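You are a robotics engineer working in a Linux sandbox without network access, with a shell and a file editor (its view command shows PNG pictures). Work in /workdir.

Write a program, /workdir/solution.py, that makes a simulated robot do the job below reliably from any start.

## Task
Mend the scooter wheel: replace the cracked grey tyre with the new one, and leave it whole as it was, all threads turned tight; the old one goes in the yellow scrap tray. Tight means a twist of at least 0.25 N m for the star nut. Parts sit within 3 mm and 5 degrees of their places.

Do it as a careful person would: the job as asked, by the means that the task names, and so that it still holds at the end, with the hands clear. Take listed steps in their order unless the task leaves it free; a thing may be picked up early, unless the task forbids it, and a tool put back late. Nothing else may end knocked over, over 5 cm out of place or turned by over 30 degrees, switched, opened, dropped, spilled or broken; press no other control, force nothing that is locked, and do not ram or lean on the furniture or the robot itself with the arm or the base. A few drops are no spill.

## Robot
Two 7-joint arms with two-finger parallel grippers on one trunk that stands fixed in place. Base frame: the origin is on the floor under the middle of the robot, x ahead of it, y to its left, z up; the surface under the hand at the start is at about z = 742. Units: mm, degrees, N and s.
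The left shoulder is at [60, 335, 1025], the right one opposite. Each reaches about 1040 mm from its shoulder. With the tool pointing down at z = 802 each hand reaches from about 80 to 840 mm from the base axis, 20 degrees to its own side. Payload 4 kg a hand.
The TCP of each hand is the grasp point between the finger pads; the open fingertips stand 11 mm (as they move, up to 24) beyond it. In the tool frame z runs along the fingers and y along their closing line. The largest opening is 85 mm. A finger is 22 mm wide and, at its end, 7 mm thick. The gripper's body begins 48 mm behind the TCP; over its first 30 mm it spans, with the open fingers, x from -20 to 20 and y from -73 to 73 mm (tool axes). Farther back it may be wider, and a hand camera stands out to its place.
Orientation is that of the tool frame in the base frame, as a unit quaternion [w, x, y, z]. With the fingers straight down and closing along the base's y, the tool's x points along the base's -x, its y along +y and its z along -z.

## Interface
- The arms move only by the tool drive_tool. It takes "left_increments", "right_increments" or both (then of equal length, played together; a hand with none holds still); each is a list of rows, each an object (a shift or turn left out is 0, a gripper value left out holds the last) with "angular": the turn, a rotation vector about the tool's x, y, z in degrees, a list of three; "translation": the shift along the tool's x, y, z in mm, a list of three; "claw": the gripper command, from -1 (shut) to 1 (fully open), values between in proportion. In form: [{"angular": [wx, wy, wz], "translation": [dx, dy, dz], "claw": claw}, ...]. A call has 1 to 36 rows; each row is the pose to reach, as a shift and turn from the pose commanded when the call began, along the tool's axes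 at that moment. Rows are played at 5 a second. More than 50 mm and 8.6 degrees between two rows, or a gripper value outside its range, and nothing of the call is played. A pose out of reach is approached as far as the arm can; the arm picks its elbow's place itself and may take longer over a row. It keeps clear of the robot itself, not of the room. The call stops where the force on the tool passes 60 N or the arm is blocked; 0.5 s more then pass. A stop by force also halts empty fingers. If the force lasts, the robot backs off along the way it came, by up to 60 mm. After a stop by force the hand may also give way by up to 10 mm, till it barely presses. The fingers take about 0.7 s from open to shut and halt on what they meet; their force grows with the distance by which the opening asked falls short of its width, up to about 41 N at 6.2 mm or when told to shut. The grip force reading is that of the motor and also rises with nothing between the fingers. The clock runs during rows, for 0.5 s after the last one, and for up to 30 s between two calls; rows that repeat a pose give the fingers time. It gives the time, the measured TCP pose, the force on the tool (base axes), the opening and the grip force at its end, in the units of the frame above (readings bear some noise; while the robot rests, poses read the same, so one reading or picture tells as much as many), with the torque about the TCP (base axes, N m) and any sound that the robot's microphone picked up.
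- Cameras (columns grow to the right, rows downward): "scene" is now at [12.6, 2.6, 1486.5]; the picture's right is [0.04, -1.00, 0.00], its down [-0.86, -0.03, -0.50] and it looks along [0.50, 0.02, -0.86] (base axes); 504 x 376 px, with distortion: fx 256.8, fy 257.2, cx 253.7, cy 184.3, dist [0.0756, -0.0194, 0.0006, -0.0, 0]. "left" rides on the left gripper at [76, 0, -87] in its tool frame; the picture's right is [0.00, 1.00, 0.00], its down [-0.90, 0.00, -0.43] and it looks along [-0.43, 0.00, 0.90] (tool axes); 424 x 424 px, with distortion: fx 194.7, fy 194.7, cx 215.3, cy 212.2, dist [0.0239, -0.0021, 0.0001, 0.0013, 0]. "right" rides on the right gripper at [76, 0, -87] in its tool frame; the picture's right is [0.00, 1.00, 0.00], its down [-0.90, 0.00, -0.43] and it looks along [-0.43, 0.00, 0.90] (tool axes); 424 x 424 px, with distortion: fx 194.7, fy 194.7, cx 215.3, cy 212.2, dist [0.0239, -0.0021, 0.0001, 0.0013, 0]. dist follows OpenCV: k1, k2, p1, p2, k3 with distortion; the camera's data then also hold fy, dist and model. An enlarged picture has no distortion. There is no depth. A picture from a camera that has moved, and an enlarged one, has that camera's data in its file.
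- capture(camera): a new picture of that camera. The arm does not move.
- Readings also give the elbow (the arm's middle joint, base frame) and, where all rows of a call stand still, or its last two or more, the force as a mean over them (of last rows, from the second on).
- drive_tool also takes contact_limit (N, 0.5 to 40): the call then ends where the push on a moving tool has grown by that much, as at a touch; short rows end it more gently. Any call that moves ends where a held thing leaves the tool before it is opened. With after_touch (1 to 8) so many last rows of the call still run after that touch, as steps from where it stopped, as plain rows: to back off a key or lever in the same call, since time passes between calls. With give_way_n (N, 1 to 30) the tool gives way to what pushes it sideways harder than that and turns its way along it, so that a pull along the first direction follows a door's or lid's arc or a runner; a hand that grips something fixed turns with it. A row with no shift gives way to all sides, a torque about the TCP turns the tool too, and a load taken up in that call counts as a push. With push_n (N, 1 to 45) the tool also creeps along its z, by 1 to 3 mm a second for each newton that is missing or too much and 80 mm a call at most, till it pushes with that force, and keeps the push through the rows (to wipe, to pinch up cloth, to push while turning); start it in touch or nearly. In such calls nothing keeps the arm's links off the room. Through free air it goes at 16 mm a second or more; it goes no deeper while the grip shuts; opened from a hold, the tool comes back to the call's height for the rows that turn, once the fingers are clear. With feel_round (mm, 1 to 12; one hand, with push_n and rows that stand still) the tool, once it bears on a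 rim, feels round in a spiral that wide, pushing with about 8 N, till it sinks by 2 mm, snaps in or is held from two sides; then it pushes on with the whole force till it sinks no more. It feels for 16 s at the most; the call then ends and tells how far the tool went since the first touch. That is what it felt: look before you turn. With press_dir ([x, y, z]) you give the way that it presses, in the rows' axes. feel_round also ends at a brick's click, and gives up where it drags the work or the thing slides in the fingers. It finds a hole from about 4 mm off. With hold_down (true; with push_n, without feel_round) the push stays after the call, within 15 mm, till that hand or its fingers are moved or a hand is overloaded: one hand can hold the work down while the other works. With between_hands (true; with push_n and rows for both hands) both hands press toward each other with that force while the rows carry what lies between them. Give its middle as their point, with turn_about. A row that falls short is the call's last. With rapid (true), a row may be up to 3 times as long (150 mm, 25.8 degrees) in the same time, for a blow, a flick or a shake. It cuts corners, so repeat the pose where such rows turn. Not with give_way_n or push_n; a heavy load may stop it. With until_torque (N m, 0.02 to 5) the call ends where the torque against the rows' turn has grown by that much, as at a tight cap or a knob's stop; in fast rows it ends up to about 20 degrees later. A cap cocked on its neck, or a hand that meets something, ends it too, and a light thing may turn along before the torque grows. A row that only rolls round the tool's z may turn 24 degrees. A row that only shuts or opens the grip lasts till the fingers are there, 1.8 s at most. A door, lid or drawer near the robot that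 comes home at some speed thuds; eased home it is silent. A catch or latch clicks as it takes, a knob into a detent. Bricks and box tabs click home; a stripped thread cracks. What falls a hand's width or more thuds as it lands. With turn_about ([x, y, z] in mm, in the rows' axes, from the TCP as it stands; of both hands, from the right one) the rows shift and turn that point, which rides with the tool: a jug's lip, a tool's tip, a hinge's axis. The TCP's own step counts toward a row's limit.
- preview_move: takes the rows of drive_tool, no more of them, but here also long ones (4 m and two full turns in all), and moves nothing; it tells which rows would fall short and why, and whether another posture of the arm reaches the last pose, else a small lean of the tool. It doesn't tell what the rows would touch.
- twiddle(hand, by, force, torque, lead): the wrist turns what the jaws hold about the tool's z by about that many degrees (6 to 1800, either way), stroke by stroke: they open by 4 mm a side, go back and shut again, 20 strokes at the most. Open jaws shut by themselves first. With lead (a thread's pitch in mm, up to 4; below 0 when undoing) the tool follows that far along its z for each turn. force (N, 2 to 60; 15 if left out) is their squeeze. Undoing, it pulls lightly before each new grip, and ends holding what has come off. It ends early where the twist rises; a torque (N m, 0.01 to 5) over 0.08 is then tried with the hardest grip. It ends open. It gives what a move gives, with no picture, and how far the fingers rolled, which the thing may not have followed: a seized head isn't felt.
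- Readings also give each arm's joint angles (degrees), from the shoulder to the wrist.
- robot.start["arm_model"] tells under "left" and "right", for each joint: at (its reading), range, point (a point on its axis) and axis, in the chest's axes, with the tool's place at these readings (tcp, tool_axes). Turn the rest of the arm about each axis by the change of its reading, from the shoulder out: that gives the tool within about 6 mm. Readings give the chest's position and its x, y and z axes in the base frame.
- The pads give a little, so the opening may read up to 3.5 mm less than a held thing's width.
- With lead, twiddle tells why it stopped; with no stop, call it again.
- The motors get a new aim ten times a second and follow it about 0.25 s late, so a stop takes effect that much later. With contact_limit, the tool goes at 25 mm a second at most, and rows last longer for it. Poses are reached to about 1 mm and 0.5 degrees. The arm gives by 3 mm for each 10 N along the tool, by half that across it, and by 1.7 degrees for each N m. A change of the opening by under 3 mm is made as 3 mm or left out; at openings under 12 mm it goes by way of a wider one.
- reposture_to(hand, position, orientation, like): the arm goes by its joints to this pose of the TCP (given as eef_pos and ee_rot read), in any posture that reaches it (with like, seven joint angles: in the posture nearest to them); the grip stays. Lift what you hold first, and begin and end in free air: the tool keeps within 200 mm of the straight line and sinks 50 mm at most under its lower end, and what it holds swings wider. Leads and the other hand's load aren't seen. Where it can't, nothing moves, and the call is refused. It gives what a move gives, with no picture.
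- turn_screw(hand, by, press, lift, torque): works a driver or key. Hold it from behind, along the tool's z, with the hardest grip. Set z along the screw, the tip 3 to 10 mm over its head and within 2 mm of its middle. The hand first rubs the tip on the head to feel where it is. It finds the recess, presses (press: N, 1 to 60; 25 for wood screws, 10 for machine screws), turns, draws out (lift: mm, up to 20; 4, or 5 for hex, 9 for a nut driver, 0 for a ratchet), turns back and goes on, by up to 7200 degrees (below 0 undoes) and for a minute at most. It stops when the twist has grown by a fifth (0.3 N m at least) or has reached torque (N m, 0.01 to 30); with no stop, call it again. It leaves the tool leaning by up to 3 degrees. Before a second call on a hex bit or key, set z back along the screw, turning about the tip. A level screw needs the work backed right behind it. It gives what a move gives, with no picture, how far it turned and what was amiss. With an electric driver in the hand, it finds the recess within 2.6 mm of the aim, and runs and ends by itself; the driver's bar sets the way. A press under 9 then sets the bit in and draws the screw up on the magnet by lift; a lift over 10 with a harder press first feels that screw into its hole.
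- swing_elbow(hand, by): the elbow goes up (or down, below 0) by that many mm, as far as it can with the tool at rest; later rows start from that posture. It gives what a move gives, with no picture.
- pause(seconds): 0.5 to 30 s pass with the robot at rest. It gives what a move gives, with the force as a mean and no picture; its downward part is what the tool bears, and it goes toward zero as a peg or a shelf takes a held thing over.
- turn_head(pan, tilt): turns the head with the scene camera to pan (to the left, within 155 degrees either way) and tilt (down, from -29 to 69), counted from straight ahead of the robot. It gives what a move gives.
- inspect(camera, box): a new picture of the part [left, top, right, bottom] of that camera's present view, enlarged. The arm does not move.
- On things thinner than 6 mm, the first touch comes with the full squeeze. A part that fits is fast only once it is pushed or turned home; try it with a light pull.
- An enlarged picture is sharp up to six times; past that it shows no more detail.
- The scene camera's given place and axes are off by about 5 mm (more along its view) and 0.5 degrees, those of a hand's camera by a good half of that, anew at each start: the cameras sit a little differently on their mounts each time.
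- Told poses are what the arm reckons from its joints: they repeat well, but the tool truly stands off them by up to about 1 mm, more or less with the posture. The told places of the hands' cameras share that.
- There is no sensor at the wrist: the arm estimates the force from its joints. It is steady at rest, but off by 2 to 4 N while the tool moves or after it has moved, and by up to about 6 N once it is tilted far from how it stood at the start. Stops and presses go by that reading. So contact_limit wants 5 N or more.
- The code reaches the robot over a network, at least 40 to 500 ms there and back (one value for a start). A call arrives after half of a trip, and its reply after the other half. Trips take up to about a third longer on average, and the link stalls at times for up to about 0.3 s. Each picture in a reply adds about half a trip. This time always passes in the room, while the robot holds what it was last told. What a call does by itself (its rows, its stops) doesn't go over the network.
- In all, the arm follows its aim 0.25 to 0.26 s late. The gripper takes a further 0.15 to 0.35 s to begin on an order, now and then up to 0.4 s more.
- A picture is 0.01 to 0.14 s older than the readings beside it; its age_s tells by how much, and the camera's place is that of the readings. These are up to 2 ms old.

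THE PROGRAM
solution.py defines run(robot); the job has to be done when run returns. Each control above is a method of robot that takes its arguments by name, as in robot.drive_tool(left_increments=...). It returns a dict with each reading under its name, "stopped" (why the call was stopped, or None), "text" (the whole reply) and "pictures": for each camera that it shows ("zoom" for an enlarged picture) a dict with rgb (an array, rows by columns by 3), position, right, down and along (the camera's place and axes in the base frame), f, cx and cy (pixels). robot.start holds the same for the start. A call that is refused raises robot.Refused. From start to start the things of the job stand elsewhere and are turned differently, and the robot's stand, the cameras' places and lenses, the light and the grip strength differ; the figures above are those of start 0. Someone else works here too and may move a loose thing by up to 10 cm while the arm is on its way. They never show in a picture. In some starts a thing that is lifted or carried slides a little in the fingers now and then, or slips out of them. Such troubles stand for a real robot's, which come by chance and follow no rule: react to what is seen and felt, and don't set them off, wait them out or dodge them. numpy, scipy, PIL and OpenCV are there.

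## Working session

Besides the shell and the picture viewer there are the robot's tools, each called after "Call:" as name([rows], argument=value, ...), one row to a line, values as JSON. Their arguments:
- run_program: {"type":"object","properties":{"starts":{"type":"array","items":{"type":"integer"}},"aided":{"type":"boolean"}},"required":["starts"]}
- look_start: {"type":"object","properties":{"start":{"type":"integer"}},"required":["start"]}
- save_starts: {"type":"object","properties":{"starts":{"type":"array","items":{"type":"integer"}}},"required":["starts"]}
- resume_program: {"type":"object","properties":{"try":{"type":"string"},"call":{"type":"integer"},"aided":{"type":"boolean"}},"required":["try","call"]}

Start 0 reads:
t: 0.0
left_eef_pos: [413.9, 200.2, 1073.9]
left_ee_rot: [0.0, -0.001, 1.0, 0.0]
left_force: [-0.1, -0.1, 0.0]
left_torque: [0.02, 0.0, 0.0]
left_width: 85.2
left_grip_force: 0.1
left_joint angles: [-3.8, 11.3, -29.3, 90.3, 5.5, 79.9, 154.0]
left_elbow: [138.1, 342.1, 1438.1]
right_eef_pos: [416.6, -196.5, 1090.4]
right_ee_rot: [0.001, 0.0, 1.0, 0.0]
right_force: [0.0, 0.0, 0.1]
right_torque: [0.01, 0.0, 0.0]
right_width: 85.2
right_grip_force: 0.0
right_joint angles: [-24.8, 18.1, -61.5, 86.5, 15.9, 84.8, 143.0]
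right_elbow: [169.9, -390.0, 1427.0]
chest position: [0.1, -0.1, 1024.7]
chest axes: [[1.0, 0.0004, 0.0], [-0.0004, 1.0, 0.0], [0.0, 0.0, 1.0]]
head pan, tilt: [2.2, 59.8]
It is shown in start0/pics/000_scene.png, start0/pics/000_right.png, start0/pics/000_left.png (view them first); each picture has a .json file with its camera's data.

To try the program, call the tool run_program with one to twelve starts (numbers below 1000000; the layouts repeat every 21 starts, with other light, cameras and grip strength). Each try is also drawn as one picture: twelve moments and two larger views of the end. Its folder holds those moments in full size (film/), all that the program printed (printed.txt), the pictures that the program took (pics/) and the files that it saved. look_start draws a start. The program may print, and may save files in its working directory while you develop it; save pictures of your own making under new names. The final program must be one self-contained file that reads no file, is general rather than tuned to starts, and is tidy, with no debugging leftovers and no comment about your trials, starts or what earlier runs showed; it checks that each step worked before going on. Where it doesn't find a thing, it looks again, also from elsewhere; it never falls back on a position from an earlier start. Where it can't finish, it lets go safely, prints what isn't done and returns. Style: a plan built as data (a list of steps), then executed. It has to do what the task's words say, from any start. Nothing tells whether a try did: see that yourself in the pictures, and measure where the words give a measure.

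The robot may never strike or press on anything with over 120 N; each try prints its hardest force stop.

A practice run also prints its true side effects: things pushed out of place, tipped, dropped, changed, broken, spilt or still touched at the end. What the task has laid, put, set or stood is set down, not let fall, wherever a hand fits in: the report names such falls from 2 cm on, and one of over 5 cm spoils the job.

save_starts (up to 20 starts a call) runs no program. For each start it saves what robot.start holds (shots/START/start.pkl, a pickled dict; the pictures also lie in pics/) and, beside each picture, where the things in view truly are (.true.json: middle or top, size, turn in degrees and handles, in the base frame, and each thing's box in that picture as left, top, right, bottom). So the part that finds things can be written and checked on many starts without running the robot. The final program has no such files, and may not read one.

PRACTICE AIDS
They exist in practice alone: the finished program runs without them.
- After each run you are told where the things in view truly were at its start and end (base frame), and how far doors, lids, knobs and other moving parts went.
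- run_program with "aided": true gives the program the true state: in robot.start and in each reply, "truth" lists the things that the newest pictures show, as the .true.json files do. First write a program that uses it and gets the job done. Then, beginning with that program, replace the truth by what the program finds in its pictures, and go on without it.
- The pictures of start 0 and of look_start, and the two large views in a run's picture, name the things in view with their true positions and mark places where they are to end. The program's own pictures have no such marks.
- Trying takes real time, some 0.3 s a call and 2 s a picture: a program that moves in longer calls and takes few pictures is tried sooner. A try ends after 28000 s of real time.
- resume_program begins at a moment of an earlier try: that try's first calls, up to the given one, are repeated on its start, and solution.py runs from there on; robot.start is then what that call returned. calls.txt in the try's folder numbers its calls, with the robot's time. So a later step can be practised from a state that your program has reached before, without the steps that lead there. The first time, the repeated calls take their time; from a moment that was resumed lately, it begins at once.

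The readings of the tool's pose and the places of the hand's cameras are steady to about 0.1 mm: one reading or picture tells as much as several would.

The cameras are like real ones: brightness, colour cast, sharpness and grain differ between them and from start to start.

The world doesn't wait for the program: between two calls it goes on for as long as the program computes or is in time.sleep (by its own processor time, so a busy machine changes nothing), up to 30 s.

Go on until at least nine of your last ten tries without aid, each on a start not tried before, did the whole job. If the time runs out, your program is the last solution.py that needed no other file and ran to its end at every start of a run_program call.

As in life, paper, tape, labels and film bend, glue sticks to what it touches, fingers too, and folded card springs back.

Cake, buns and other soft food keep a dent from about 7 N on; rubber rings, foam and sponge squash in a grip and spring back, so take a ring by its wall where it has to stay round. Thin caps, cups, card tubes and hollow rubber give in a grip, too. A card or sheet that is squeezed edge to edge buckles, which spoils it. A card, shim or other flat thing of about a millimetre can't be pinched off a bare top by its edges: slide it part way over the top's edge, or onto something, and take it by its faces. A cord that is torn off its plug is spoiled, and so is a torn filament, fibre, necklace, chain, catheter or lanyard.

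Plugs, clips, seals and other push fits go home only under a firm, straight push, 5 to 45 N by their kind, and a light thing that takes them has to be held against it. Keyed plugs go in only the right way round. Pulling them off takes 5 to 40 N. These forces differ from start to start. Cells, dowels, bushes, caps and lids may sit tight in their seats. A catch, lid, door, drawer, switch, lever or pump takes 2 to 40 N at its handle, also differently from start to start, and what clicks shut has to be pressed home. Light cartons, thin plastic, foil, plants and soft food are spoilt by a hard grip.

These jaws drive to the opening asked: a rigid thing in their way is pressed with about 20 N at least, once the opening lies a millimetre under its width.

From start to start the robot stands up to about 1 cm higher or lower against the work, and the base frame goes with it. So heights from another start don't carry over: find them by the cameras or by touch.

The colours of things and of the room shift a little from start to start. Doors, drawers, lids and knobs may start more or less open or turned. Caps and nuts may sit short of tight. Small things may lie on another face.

```bash
cd /workdir && ls -laR . | head -50 && cat start0/pics/*.json
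```

```text
.:
total 16
drwxr-xr-x  4 agent agent 4096 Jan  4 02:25 .
drwxr-xr-x 22 root  root  4096 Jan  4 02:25 ..
drwxr-xr-x  2 agent agent 4096 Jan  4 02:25 pics
drwxr-xr-x  3 agent agent 4096 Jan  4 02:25 start0

./pics:
total 8
drwxr-xr-x 2 agent agent 4096 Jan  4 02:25 .
drwxr-xr-x 4 agent agent 4096 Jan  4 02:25 ..

./start0:
total 12
drwxr-xr-x 3 agent agent 4096 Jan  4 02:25 .
drwxr-xr-x 4 agent agent 4096 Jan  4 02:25 ..
drwxr-xr-x 2 agent agent 4096 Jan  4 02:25 pics

./start0/pics:
total 784
drwxr-xr-x 2 agent agent   4096 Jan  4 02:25 .
drwxr-xr-x 3 agent agent   4096 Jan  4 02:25 ..
-rw-r--r-- 1 agent agent    268 Jan  1  1970 000_left.json
-rw-r--r-- 1 agent agent 239799 Jan  1  1970 000_left.png
-rw-r--r-- 1 agent agent    271 Jan  1  1970 000_right.json
-rw-r--r-- 1 agent agent 272244 Jan  1  1970 000_right.png
-rw-r--r-- 1 agent agent    268 Jan  1  1970 000_scene.json
-rw-r--r-- 1 agent agent 265492 Jan  1  1970 000_scene.png
{"position": [337.2, 201.1, 1161.6], "right": [-0.0012, 1.0, -0.0005], "down": [0.9027, 0.0014, 0.4304], "along": [0.4304, 0.0, -0.9027], "f": 194.7, "cx": 215.3, "cy": 212.2, "fy": 194.7, "dist": [0.0239, -0.0021, 0.0001, 0.0013, 0], "model": "radial", "age_s": 0.03}{"position": [340.7, -196.4, 1178.3], "right": [-0.0005, 1.0, -0.0004], "down": [0.902, 0.0007, 0.4317], "along": [0.4317, -0.0002, -0.902], "f": 194.7, "cx": 215.3, "cy": 212.2, "fy": 194.7, "dist": [0.0239, -0.0021, 0.0001, 0.0013, 0], "model": "radial", "age_s": 0.04}{"position": [12.6, 2.6, 1486.5], "right": [0.0381, -0.9993, 0.0], "down": [-0.8638, -0.033, -0.5027], "along": [0.5024, 0.0192, -0.8644], "f": 256.8, "cx": 253.7, "cy": 184.3, "fy": 257.2, "dist": [0.0756, -0.0194, 0.0006, -0.0, 0], "model": "radial", "age_s": 0.023}
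```

View /workdir/start0/pics/000_scene.png

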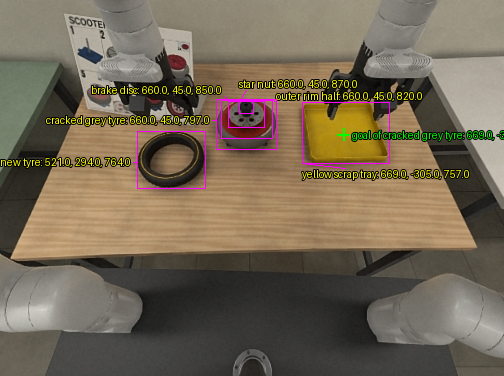

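View /workdir/start0/pics/000_right.png

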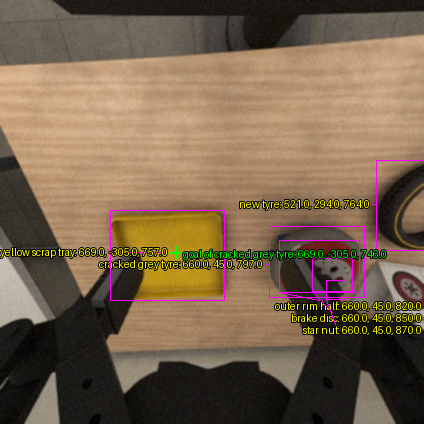

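View /workdir/start0/pics/000_left.png

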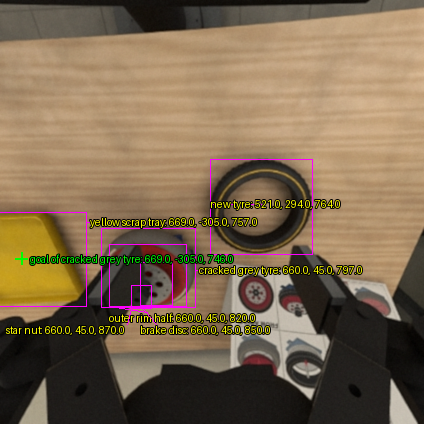

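Call:
save_starts(starts=[0,1,2,3,4,5,6,7,8,9,10,11,12,13,14,15,16,17,18,19])

```text
shots/0: start.pkl, pics/000_scene.true.json, pics/000_right.true.json, pics/000_left.true.json
shots/1: start.pkl, pics/000_scene.true.json, pics/000_right.true.json, pics/000_left.true.json
shots/2: start.pkl, pics/000_scene.true.json, pics/000_right.true.json, pics/000_left.true.json
shots/3: start.pkl, pics/000_scene.true.json, pics/000_right.true.json, pics/000_left.true.json
shots/4: start.pkl, pics/000_scene.true.json, pics/000_right.true.json, pics/000_left.true.json
shots/5: start.pkl, pics/000_scene.true.json, pics/000_right.true.json, pics/000_left.true.json
shots/6: start.pkl, pics/000_scene.true.json, pics/000_right.true.json, pics/000_left.true.json
shots/7: start.pkl, pics/000_scene.true.json, pics/000_right.true.json, pics/000_left.true.json
shots/8: start.pkl, pics/000_scene.true.json, pics/000_right.true.json, pics/000_left.true.json
shots/9: start.pkl, pics/000_scene.true.json, pics/000_right.true.json, pics/000_left.true.json
shots/10: start.pkl, pics/000_scene.true.json, pics/000_right.true.json, pics/000_left.true.json
shots/11: start.pkl, pics/000_scene.true.json, pics/000_right.true.json, pics/000_left.true.json
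shots/12: start.pkl, pics/000_scene.true.json, pics/000_right.true.json, pics/000_left.true.json
shots/13: start.pkl, pics/000_scene.true.json, pics/000_right.true.json, pics/000_left.true.json
shots/14: start.pkl, pics/000_scene.true.json, pics/000_right.true.json, pics/000_left.true.json
shots/15: start.pkl, pics/000_scene.true.json, pics/000_right.true.json, pics/000_left.true.json
shots/16: start.pkl, pics/000_scene.true.json, pics/000_right.true.json, pics/000_left.true.json
shots/17: start.pkl, pics/000_scene.true.json, pics/000_right.true.json, pics/000_left.true.json
shots/18: start.pkl, pics/000_scene.true.json, pics/000_right.true.json, pics/000_left.true.json
shots/19: start.pkl, pics/000_scene.true.json, pics/000_right.true.json, pics/000_left.true.json
```

```bash
cd /workdir && ls shots shots/0 pics | head -80; cat shots/0/*.true.json shots/0/pics/*.true.json; nproc; python -V; pip list 2>/dev/null
```

```text
pics:

shots:
0
1
10
11
12
13
14
15
16
17
18
19
2
3
4
5
6
7
8
9

shots/0:
pics
start.pkl
{"time_s": 0.0, "things": [{"name": "new tyre", "centre": [521.0, 294.0, 764.0], "size": [216.0, 216.0, 44.0], "yaw": -161.0, "tilt": 0, "foot_top_z": [742.0, 786.0], "box": [210, 159, 312, 254]}, {"name": "outer rim half", "centre": [660.0, 45.0, 820.0], "size": [176.0, 176.0, 45.0], "yaw": -87.0, "tilt": 0, "foot_top_z": [797.0, 842.0], "box": [109, 244, 186, 306]}, {"name": "brake disc", "centre": [660.0, 45.0, 850.0], "size": [120.0, 120.0, 16.0], "yaw": -87.0, "tilt": 0, "foot_top_z": [842.0, 858.0], "box": [140, 262, 172, 305]}, {"name": "star nut", "centre": [660.0, 45.0, 870.0], "size": [44.0, 42.0, 24.0], "yaw": -87.0, "tilt": 0, "foot_top_z": [858.0, 882.0], "box": [131, 285, 151, 308]}, {"name": "cracked grey tyre", "centre": [660.0, 45.0, 797.0], "size":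 [211.0, 211.0, 44.0], "yaw": -87.0, "tilt": 0, "foot_top_z": [775.0, 819.0], "box": [101, 228, 195, 307]}, {"name": "yellow scrap tray", "top": [669.0, -305.0, 746.0], "size": [250.0, 250.0], "yaw": 93.0}, {"name": "yellow scrap tray", "centre": [669.0, -305.0, 757.0], "size": [260.0, 260.0, 30.0], "yaw": -87.0, "tilt": 0, "foot_top_z": [742.0, 772.0], "box": [-2, 212, 86, 306]}]}{"time_s": 0.0, "things": [{"name": "new tyre", "centre": [521.0, 294.0, 764.0], "size": [216.0, 216.0, 44.0], "yaw": -161.0, "tilt": 0, "foot_top_z": [742.0, 786.0], "box": [376, 160, 434, 250]}, {"name": "outer rim half", "centre": [660.0, 45.0, 820.0], "size": [176.0, 176.0, 45.0], "yaw": -87.0, "tilt": 0, "foot_top_z": [797.0, 842.0], "box": [279, 240, 359, 292]}, {"name": "brake disc", "centre": [660.0, 45.0, 850.0], "size": [120.0, 120.0, 16.0], "yaw": -87.0, "tilt": 0, "foot_top_z": [842.0, 858.0], "box": [312, 258, 352, 291]}, {"name": "star nut", "centre": [660.0, 45.0, 870.0], "size": [44.0, 42.0, 24.0], "yaw": -87.0, "tilt": 0, "foot_top_z": [858.0, 882.0], "box": [326, 280, 345, 299]}, {"name": "cracked grey tyre", "centre": [660.0, 45.0, 797.0], "size": [211.0, 211.0, 44.0], "yaw": -87.0, "tilt": 0, "foot_top_z": [775.0, 819.0], "box": [269, 226, 364, 297]}, {"name": "yellow scrap tray", "top": [669.0, -305.0, 746.0], "size": [250.0, 250.0], "yaw": 93.0}, {"name": "yellow scrap tray", "centre": [669.0, -305.0, 757.0], "size": [260.0, 260.0, 30.0], "yaw": -87.0, "tilt": 0, "foot_top_z": [742.0, 772.0], "box": [110, 210, 224, 300]}]}{"time_s": 0.0, "things": [{"name": "new tyre", "centre": [521.0, 294.0, 764.0], "size": [216.0, 216.0, 44.0], "yaw": -161.0, "tilt": 0, "foot_top_z": [742.0, 786.0], "box": [137, 131, 205, 188]}, {"name": "outer rim half", "centre": [660.0, 45.0, 820.0],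 "size": [176.0, 176.0, 45.0], "yaw": -87.0, "tilt": 0, "foot_top_z": [797.0, 842.0], "box": [221, 100, 272, 138]}, {"name": "brake disc", "centre": [660.0, 45.0, 850.0], "size": [120.0, 120.0, 16.0], "yaw": -87.0, "tilt": 0, "foot_top_z": [842.0, 858.0], "box": [228, 101, 264, 127]}, {"name": "star nut", "centre": [660.0, 45.0, 870.0], "size": [44.0, 42.0, 24.0], "yaw": -87.0, "tilt": 0, "foot_top_z": [858.0, 882.0], "box": [239, 101, 253, 113]}, {"name": "cracked grey tyre", "centre": [660.0, 45.0, 797.0], "size": [211.0, 211.0, 44.0], "yaw": -87.0, "tilt": 0, "foot_top_z": [775.0, 819.0], "box": [216, 99, 276, 149]}, {"name": "yellow scrap tray", "top": [669.0, -305.0, 746.0], "size": [250.0, 250.0], "yaw": 93.0}, {"name": "yellow scrap tray", "centre": [669.0, -305.0, 757.0], "size": [260.0, 260.0, 30.0], "yaw": -87.0, "tilt": 0, "foot_top_z": [742.0, 772.0], "box": [302, 102, 389, 163]}]}2
Python 3.13.15cat: 'shots/0/*.true.json': No such file or directory
```

```bash
cd /workdir && cat > /tmp/a.py <<'E'
import json,pickle,numpy as np
from PIL import Image
ims=[]
for s in range(20):
    th={}
    for c in ['scene','left','right']:
        for t in json.load(open(f'shots/{s}/pics/000_{c}.true.json'))['things']:
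            if 'centre' in t: th[t['name']]=t
    print('==',s)
    for n,t in th.items(): print('   ',n,t['centre'],t['size'],t['yaw'],t['tilt'],t['foot_top_z'])
    d=pickle.load(open(f'shots/{s}/start.pkl','rb'))
    print('   ',d['left_eef_pos'],d['right_eef_pos'],d.get('head pan, tilt'))
    ims.append(d['pictures']['scene']['rgb'])
for k,v in d.items():
    if k!='pictures': print(k,v)
print({k:v for k,v in d['pictures']['scene'].items() if k!='rgb'})
for j in range(2):
  g=np.vstack([np.hstack((ims+ims)[j*12+r*3:j*12+r*3+3]) for r in range(4)])
  Image.fromarray(g).save(f'/tmp/grid{j}.png')
E
python /tmp/a.py; python -c "import cv2,scipy,numpy;print(cv2.__version__,scipy.__version__,numpy.__version__)"; python -c "import matplotlib"
```

```text
== 0
    new tyre [521.0, 294.0, 764.0] [216.0, 216.0, 44.0] -161.0 0 [742.0, 786.0]
    outer rim half [660.0, 45.0, 820.0] [176.0, 176.0, 45.0] -87.0 0 [797.0, 842.0]
    brake disc [660.0, 45.0, 850.0] [120.0, 120.0, 16.0] -87.0 0 [842.0, 858.0]
    star nut [660.0, 45.0, 870.0] [44.0, 42.0, 24.0] -87.0 0 [858.0, 882.0]
    cracked grey tyre [660.0, 45.0, 797.0] [211.0, 211.0, 44.0] -87.0 0 [775.0, 819.0]
    yellow scrap tray [669.0, -305.0, 757.0] [260.0, 260.0, 30.0] -87.0 0 [742.0, 772.0]
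    [413.9, 200.2, 1073.9] [416.6, -196.5, 1090.4] [2.2, 59.8]
== 1
    new tyre [727.0, 113.0, 768.0] [216.0, 216.0, 44.0] -109.0 0 [746.0, 790.0]
    outer rim half [710.0, -143.0, 823.0] [176.0, 176.0, 45.0] -96.0 0 [801.0, 846.0]
    brake disc [710.0, -143.0, 854.0] [120.0, 120.0, 16.0] -96.0 0 [846.0, 862.0]
    star nut [710.0, -143.0, 874.0] [44.0, 42.0, 24.0] -96.0 0 [862.0, 886.0]
    cracked grey tyre [710.0, -143.0, 801.0] [211.0, 211.0, 44.0] -96.0 0 [779.0, 823.0]
    [453.3, 76.3, 1126.5] [464.8, -282.3, 1098.5] [-10.6, 46.9]
== 2
    new tyre [509.0, 434.0, 766.0] [216.0, 216.0, 44.0] 106.0 0 [744.0, 788.0]
    outer rim half [665.0, 174.0, 822.0] [176.0, 176.0, 45.0] -85.0 0 [799.0, 844.0]
    brake disc [665.0, 174.0, 852.0] [120.0, 120.0, 16.0] -85.0 0 [844.0, 860.0]
    star nut [665.0, 174.0, 872.0] [44.0, 42.0, 24.0] -85.0 0 [860.0, 884.0]
    cracked grey tyre [665.0, 174.0, 799.0] [211.0, 211.0, 44.0] -85.0 0 [777.0, 821.0]
    yellow scrap tray [685.0, -175.0, 759.0] [260.0, 260.0, 30.0] -85.0 0 [744.0, 774.0]
    [357.5, 289.2, 1147.9] [452.1, -82.3, 1100.5] [11.3, 51.2]
== 3
    new tyre [552.0, 428.0, 762.0] [216.0, 216.0, 44.0] -150.0 0 [741.0, 784.0]
    outer rim half [717.0, 186.0, 818.0] [176.0, 176.0, 45.0] -81.0 0 [796.0, 841.0]
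    brake disc [717.0, 186.0, 849.0] [120.0, 120.0, 16.0] -81.0 0 [841.0, 857.0]
    star nut [717.0, 186.0, 869.0] [44.0, 42.0, 24.0] -81.0 0 [857.0, 881.0]
    cracked grey tyre [717.0, 186.0, 795.0] [211.0, 211.0, 44.0] -81.0 0 [774.0, 817.0]
    [421.8, 342.1, 1136.0] [455.2, -63.6, 1093.4] [11.2, 48.8]
== 4
    new tyre [635.0, 404.0, 771.0] [216.0, 216.0, 44.0] -33.0 0 [749.0, 793.0]
    outer rim half [664.0, 27.0, 826.0] [176.0, 176.0, 45.0] -88.0 0 [804.0, 849.0]
    brake disc [664.0, 27.0, 857.0] [120.0, 120.0, 16.0] -88.0 0 [849.0, 865.0]
    star nut [664.0, 27.0, 877.0] [44.0, 42.0, 24.0] -88.0 0 [865.0, 889.0]
    cracked grey tyre [664.0, 27.0, 804.0] [211.0, 211.0, 44.0] -88.0 0 [782.0, 826.0]
    [402.4, 222.0, 1127.0] [435.0, -148.6, 1127.7] [8.1, 49.9]
== 5
    new tyre [612.0, 166.0, 758.0] [216.0, 216.0, 44.0] 45.0 0 [736.0, 780.0]
    outer rim half [687.0, -123.0, 814.0] [176.0, 176.0, 45.0] -100.0 0 [791.0, 836.0]
    brake disc [687.0, -123.0, 844.0] [120.0, 120.0, 16.0] -100.0 0 [836.0, 852.0]
    star nut [687.0, -123.0, 864.0] [44.0, 42.0, 24.0] -100.0 0 [852.0, 876.0]
    cracked grey tyre [687.0, -123.0, 791.0] [211.0, 211.0, 44.0] -100.0 0 [769.0, 813.0]
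    [444.9, 116.6, 1080.9] [393.7, -238.4, 1119.6] [-6.4, 51.2]
== 6
    new tyre [540.0, 264.0, 760.0] [216.0, 216.0, 44.0] 13.0 0 [738.0, 782.0]
    outer rim half [642.0, -6.0, 816.0] [176.0, 176.0, 45.0] -88.0 0 [793.0, 838.0]
    brake disc [642.0, -6.0, 846.0] [120.0, 120.0, 16.0] -88.0 0 [838.0, 854.0]
    star nut [642.0, -6.0, 866.0] [44.0, 42.0, 24.0] -88.0 0 [854.0, 878.0]
    cracked grey tyre [642.0, -6.0, 793.0] [211.0, 211.0, 44.0] -88.0 0 [771.0, 815.0]
    [436.3, 141.8, 1087.3] [353.3, -128.4, 1155.1] [2.2, 52.5]
== 7
    new tyre [565.0, 404.0, 757.0] [216.0, 216.0, 44.0] 127.0 0 [735.0, 779.0]
    outer rim half [688.0, 41.0, 813.0] [176.0, 176.0, 45.0] -91.0 0 [790.0, 835.0]
    brake disc [688.0, 41.0, 843.0] [120.0, 120.0, 16.0] -91.0 0 [835.0, 851.0]
    star nut [688.0, 41.0, 863.0] [44.0, 42.0, 24.0] -91.0 0 [851.0, 875.0]
    cracked grey tyre [688.0, 41.0, 790.0] [211.0, 211.0, 44.0] -91.0 0 [768.0, 812.0]
    [399.0, 228.5, 1130.4] [431.3, -158.7, 1100.0] [10.7, 50.3]
== 8
    new tyre [623.0, 297.0, 763.0] [216.0, 216.0, 44.0] 167.0 0 [741.0, 784.0]
    outer rim half [639.0, -8.0, 818.0] [176.0, 176.0, 45.0] -88.0 0 [796.0, 841.0]
    brake disc [639.0, -8.0, 849.0] [120.0, 120.0, 16.0] -88.0 0 [841.0, 857.0]
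    star nut [639.0, -8.0, 869.0] [44.0, 42.0, 24.0] -88.0 0 [857.0, 881.0]
    cracked grey tyre [639.0, -8.0, 796.0] [211.0, 211.0, 44.0] -88.0 0 [774.0, 818.0]
    [435.6, 147.1, 1111.9] [424.0, -178.7, 1130.9] [0.1, 49.9]
== 9
    new tyre [445.0, 264.0, 770.0] [216.0, 216.0, 44.0] -66.0 0 [748.0, 791.0]
    outer rim half [643.0, -9.0, 825.0] [176.0, 176.0, 45.0] -87.0 0 [803.0, 848.0]
    brake disc [643.0, -9.0, 856.0] [120.0, 120.0, 16.0] -87.0 0 [848.0, 864.0]
    star nut [643.0, -9.0, 876.0] [44.0, 42.0, 24.0] -87.0 0 [864.0, 888.0]
    cracked grey tyre [643.0, -9.0, 803.0] [211.0, 211.0, 44.0] -87.0 0 [781.0, 825.0]
    [422.1, 181.9, 1076.0] [397.9, -231.7, 1136.0] [-1.5, 55.8]
== 10
    new tyre [601.0, 293.0, 758.0] [216.0, 216.0, 44.0] -25.0 0 [736.0, 780.0]
    outer rim half [651.0, 26.0, 814.0] [176.0, 176.0, 45.0] -92.0 0 [791.0, 836.0]
    brake disc [651.0, 26.0, 844.0] [120.0, 120.0, 16.0] -92.0 0 [836.0, 852.0]
    star nut [651.0, 26.0, 864.0] [44.0, 42.0, 24.0] -92.0 0 [852.0, 876.0]
    cracked grey tyre [651.0, 26.0, 791.0] [211.0, 211.0, 44.0] -92.0 0 [769.0, 813.0]
    yellow scrap tray [627.0, -323.0, 751.0] [260.0, 260.0, 30.0] -92.0 0 [736.0, 766.0]
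    [418.9, 188.9, 1078.0] [414.9, -199.4, 1089.4] [5.0, 51.2]
== 11
    new tyre [624.0, 635.0, 759.0] [216.0, 216.0, 44.0] -101.0 0 [738.0, 781.0]
    outer rim half [689.0, 290.0, 815.0] [176.0, 176.0, 45.0] -79.0 0 [793.0, 838.0]
    brake disc [689.0, 290.0, 846.0] [120.0, 120.0, 16.0] -79.0 0 [838.0, 854.0]
    star nut [689.0, 290.0, 866.0] [44.0, 42.0, 24.0] -79.0 0 [854.0, 878.0]
    cracked grey tyre [689.0, 290.0, 792.0] [211.0, 211.0, 44.0] -79.0 0 [771.0, 814.0]
    [412.6, 354.1, 1117.9] [374.7, -29.0, 1072.6] [20.0, 47.1]
== 12
    new tyre [680.0, 234.0, 769.0] [216.0, 216.0, 44.0] 75.0 0 [747.0, 791.0]
    outer rim half [689.0, -99.0, 825.0] [176.0, 176.0, 45.0] -93.0 0 [802.0, 847.0]
    brake disc [689.0, -99.0, 855.0] [120.0, 120.0, 16.0] -93.0 0 [847.0, 863.0]
    star nut [689.0, -99.0, 875.0] [44.0, 42.0, 24.0] -93.0 0 [863.0, 887.0]
    cracked grey tyre [689.0, -99.0, 802.0] [211.0, 211.0, 44.0] -93.0 0 [780.0, 824.0]
    [370.8, 66.4, 1161.2] [382.6, -255.7, 1125.4] [-4.9, 48.3]
== 13
    new tyre [565.0, 410.0, 770.0] [216.0, 216.0, 44.0] -56.0 0 [748.0, 792.0]
    outer rim half [684.0, 57.0, 826.0] [176.0, 176.0, 45.0] -87.0 0 [803.0, 848.0]
    brake disc [684.0, 57.0, 856.0] [120.0, 120.0, 16.0] -87.0 0 [848.0, 864.0]
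    star nut [684.0, 57.0, 876.0] [44.0, 42.0, 24.0] -87.0 0 [864.0, 888.0]
    cracked grey tyre [684.0, 57.0, 803.0] [211.0, 211.0, 44.0] -87.0 0 [781.0, 825.0]
    [424.2, 176.8, 1122.2] [356.2, -121.3, 1148.1] [11.1, 50.9]
== 14
    new tyre [747.0, 159.0, 754.0] [216.0, 216.0, 44.0] -61.0 0 [732.0, 776.0]
    outer rim half [711.0, -225.0, 810.0] [176.0, 176.0, 45.0] -103.0 0 [787.0, 832.0]
    brake disc [711.0, -225.0, 840.0] [120.0, 120.0, 16.0] -103.0 0 [832.0, 848.0]
    star nut [711.0, -225.0, 860.0] [44.0, 42.0, 24.0] -103.0 0 [848.0, 872.0]
    cracked grey tyre [711.0, -225.0, 787.0] [211.0, 211.0, 44.0] -103.0 0 [765.0, 809.0]
    yellow scrap tray [625.0, -564.0, 747.0] [260.0, 260.0, 30.0] -103.0 0 [732.0, 762.0]
    [458.7, 30.9, 1157.5] [436.2, -416.8, 1088.8] [-10.6, 47.9]
== 15
    new tyre [621.0, 177.0, 771.0] [216.0, 216.0, 44.0] 61.0 0 [749.0, 793.0]
    outer rim half [694.0, -142.0, 827.0] [176.0, 176.0, 45.0] -93.0 0 [804.0, 849.0]
    brake disc [694.0, -142.0, 857.0] [120.0, 120.0, 16.0] -94.0 0 [849.0, 865.0]
    star nut [694.0, -142.0, 877.0] [44.0, 42.0, 24.0] -93.0 0 [865.0, 889.0]
    cracked grey tyre [694.0, -142.0, 804.0] [211.0, 211.0, 44.0] -93.0 0 [782.0, 826.0]
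    yellow scrap tray [663.0, -490.0, 764.0] [260.0, 260.0, 30.0] -93.0 0 [749.0, 779.0]
    [451.5, 87.2, 1044.2] [467.8, -276.0, 1080.7] [-9.0, 49.8]
== 16
    new tyre [694.0, 174.0, 759.0] [216.0, 216.0, 44.0] -52.0 0 [737.0, 780.0]
    outer rim half [718.0, -134.0, 814.0] [176.0, 176.0, 45.0] -98.0 0 [792.0, 837.0]
    brake disc [718.0, -134.0, 845.0] [120.0, 120.0, 16.0] -98.0 0 [837.0, 853.0]
    star nut [718.0, -134.0, 865.0] [44.0, 42.0, 24.0] -98.0 0 [853.0, 877.0]
    cracked grey tyre [718.0, -134.0, 792.0] [211.0, 211.0, 44.0] -98.0 0 [770.0, 814.0]
    [360.6, 106.9, 1153.0] [397.9, -229.6, 1156.1] [-6.8, 51.2]
== 17
    new tyre [511.0, 468.0, 753.0] [216.0, 216.0, 44.0] -25.0 0 [731.0, 775.0]
    outer rim half [697.0, 149.0, 809.0] [176.0, 176.0, 45.0] -81.0 0 [786.0, 831.0]
    brake disc [697.0, 149.0, 839.0] [120.0, 120.0, 16.0] -81.0 0 [831.0, 847.0]
    star nut [697.0, 149.0, 859.0] [44.0, 42.0, 24.0] -81.0 0 [847.0, 871.0]
    cracked grey tyre [697.0, 149.0, 786.0] [211.0, 211.0, 44.0] -81.0 0 [764.0, 808.0]
    [453.4, 299.1, 1098.1] [373.4, -44.7, 1098.0] [17.4, 50.5]
== 18
    new tyre [513.0, 364.0, 759.0] [216.0, 216.0, 44.0] 167.0 0 [737.0, 781.0]
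    outer rim half [663.0, -42.0, 814.0] [176.0, 176.0, 45.0] -87.0 0 [792.0, 837.0]
    brake disc [663.0, -42.0, 845.0] [120.0, 120.0, 16.0] -87.0 0 [837.0, 853.0]
    star nut [663.0, -42.0, 865.0] [44.0, 42.0, 24.0] -87.0 0 [853.0, 877.0]
    cracked grey tyre [663.0, -42.0, 792.0] [211.0, 211.0, 44.0] -87.0 0 [770.0, 814.0]
    [422.9, 180.2, 1130.1] [407.3, -213.4, 1097.7] [4.3, 52.0]
== 19
    new tyre [592.0, 346.0, 757.0] [216.0, 216.0, 44.0] 108.0 0 [735.0, 779.0]
    outer rim half [709.0, 65.0, 812.0] [176.0, 176.0, 45.0] -86.0 0 [790.0, 835.0]
    brake disc [709.0, 65.0, 843.0] [120.0, 120.0, 16.0] -87.0 0 [835.0, 851.0]
    star nut [709.0, 65.0, 863.0] [44.0, 42.0, 24.0] -86.0 0 [851.0, 875.0]
    cracked grey tyre [709.0, 65.0, 790.0] [211.0, 211.0, 44.0] -86.0 0 [768.0, 812.0]
    [425.7, 175.0, 1091.1] [362.4, -101.7, 1149.2] [1.8, 50.1]
stopped None
text t: 0.0
left_eef_pos: [425.7, 175.0, 1091.1]
left_ee_rot: [0.002, -0.001, 1.0, 0.0]
left_force: [0.0, 0.1, -0.1]
left_torque: [-0.01, -0.01, 0.0]
left_width: 85.1
left_grip_force: 0.1
left_joint angles: [-19.1, 20.5, -60.2, 83.7, 17.9, 85.8, 139.1]
left_elbow: [191.0, 384.9, 1421.0]
right_eef_pos: [362.4, -101.7, 1149.2]
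right_ee_rot: [0.0, -0.001, 1.0, 0.0]
right_force: [0.1, 0.0, 0.1]
right_torque: [0.0, 0.01, 0.02]
right_width: 85.1
right_grip_force: 0.1
right_joint angles: [36.4, 8.9, -0.6, 77.8, 0.1, 93.3, 143.1]
right_elbow: [116.2, -296.1, 1441.1]
chest position: [-0.0, -0.1, 1024.7]
chest axes: [[1.0, 0.0004, 0.0], [-0.0004, 1.0, 0.0], [0.0, 0.0, 1.0]]
head pan, tilt: [1.8, 50.1]
t 0.0
left_eef_pos [425.7, 175.0, 1091.1]
left_ee_rot [0.002, -0.001, 1.0, 0.0]
left_force [0.0, 0.1, -0.1]
left_torque [-0.01, -0.01, 0.0]
left_width 85.1
left_grip_force 0.1
left_joint angles [-19.1, 20.5, -60.2, 83.7, 17.9, 85.8, 139.1]
left_elbow [191.0, 384.9, 1421.0]
right_eef_pos [362.4, -101.7, 1149.2]
right_ee_rot [0.0, -0.001, 1.0, 0.0]
right_force [0.1, 0.0, 0.1]
right_torque [0.0, 0.01, 0.02]
right_width 85.1
right_grip_force 0.1
right_joint angles [36.4, 8.9, -0.6, 77.8, 0.1, 93.3, 143.1]
right_elbow [116.2, -296.1, 1441.1]
chest position [-0.0, -0.1, 1024.7]
chest axes [[1.0, 0.0004, 0.0], [-0.0004, 1.0, 0.0], [0.0, 0.0, 1.0]]
head pan, tilt [1.8, 50.1]
arm_model {'left': {'at': [-19.09, 20.49, -60.22, 83.72, 17.86, 85.82, 139.13], 'range': [[-175.0, 175.0], [-126.0, 126.0], [-175.0, 175.0], [2.0, 145.0], [-175.0, 175.0], [-117.0, 117.0], [-175.0, 175.0]], 'point': [[60.0, 330.0, -128.4], [58.2, 335.1, 0.0], [125.8, 365.2, 197.1], [191.5, 384.6, 396.1], [345.1, 244.1, 383.3], [425.0, 175.0, 375.9], [425.4, 174.8, 208.4]], 'axis': [[0.0, 0.0, -1.0], [-0.327, 0.945, 0.0], [0.3308, 0.1145, 0.9367], [0.6058, 0.7353, -0.3038], [0.7554, -0.6515, -0.0704], [0.6532, 0.7572, 0.0022], [0.0033, 0.0, -1.0]], 'slides': [False, False, False, False, False, False, False], 'tcp': [425.9, 174.8, 66.4], 'tool_axes': [[-1.0, -0.0016, -0.0033], [-0.0016, 1.0, 0.0], [0.0033, 0.0, -1.0]]}, 'right': {'at': [36.4,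 8.88, -0.56, 77.8, 0.09, 93.29, 143.1], 'range': [[-175.0, 175.0], [-126.0, 126.0], [-175.0, 175.0], [2.0, 145.0], [-175.0, 175.0], [-117.0, 117.0], [-175.0, 175.0]], 'point': [[60.0, -330.0, -128.4], [63.2, -334.3, 0.0], [93.1, -320.2, 207.9], [115.4, -295.8, 415.7], [277.9, -165.6, 427.8], [362.3, -101.9, 433.9], [362.3, -101.8, 266.5]], 'axis': [[0.0, 0.0, 1.0], [-0.5935, 0.8048, 0.0], [-0.1243, -0.0916, -0.988], [-0.6012, 0.7991, 0.0015], [-0.7978, -0.6001, -0.0578], [-0.6011, 0.7992, -0.0001], [-0.0004, -0.0001, 1.0]], 'slides': [False, False, False, False, False, False, False], 'tcp': [362.3, -101.7, 124.4], 'tool_axes': [[-1.0, -0.0008, -0.0004], [-0.0008, 1.0, 0.0001], [0.0004, 0.0001, -1.0]]}}
{'position': array([  23.2,    2.6, 1499. ]), 'right': array([ 0.0327, -0.9995,  0.    ]), 'down': array([-0.7669, -0.0251, -0.6413]), 'along': array([ 0.641 ,  0.021 , -0.7673]), 'f': 236.2, 'cx': 253.7, 'cy': 184.3, 'fy': 236.7, 'dist': array([ 0.0756, -0.0194,  0.0006, -0.    ,  0.    ]), 'model': 'radial', 'age_s': 0.044}
4.12.0 1.16.1 2.3.5Traceback (most recent call last):
  File "<string>", line 1, in <module>
    import matplotlib
ModuleNotFoundError: No module named 'matplotlib'
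```

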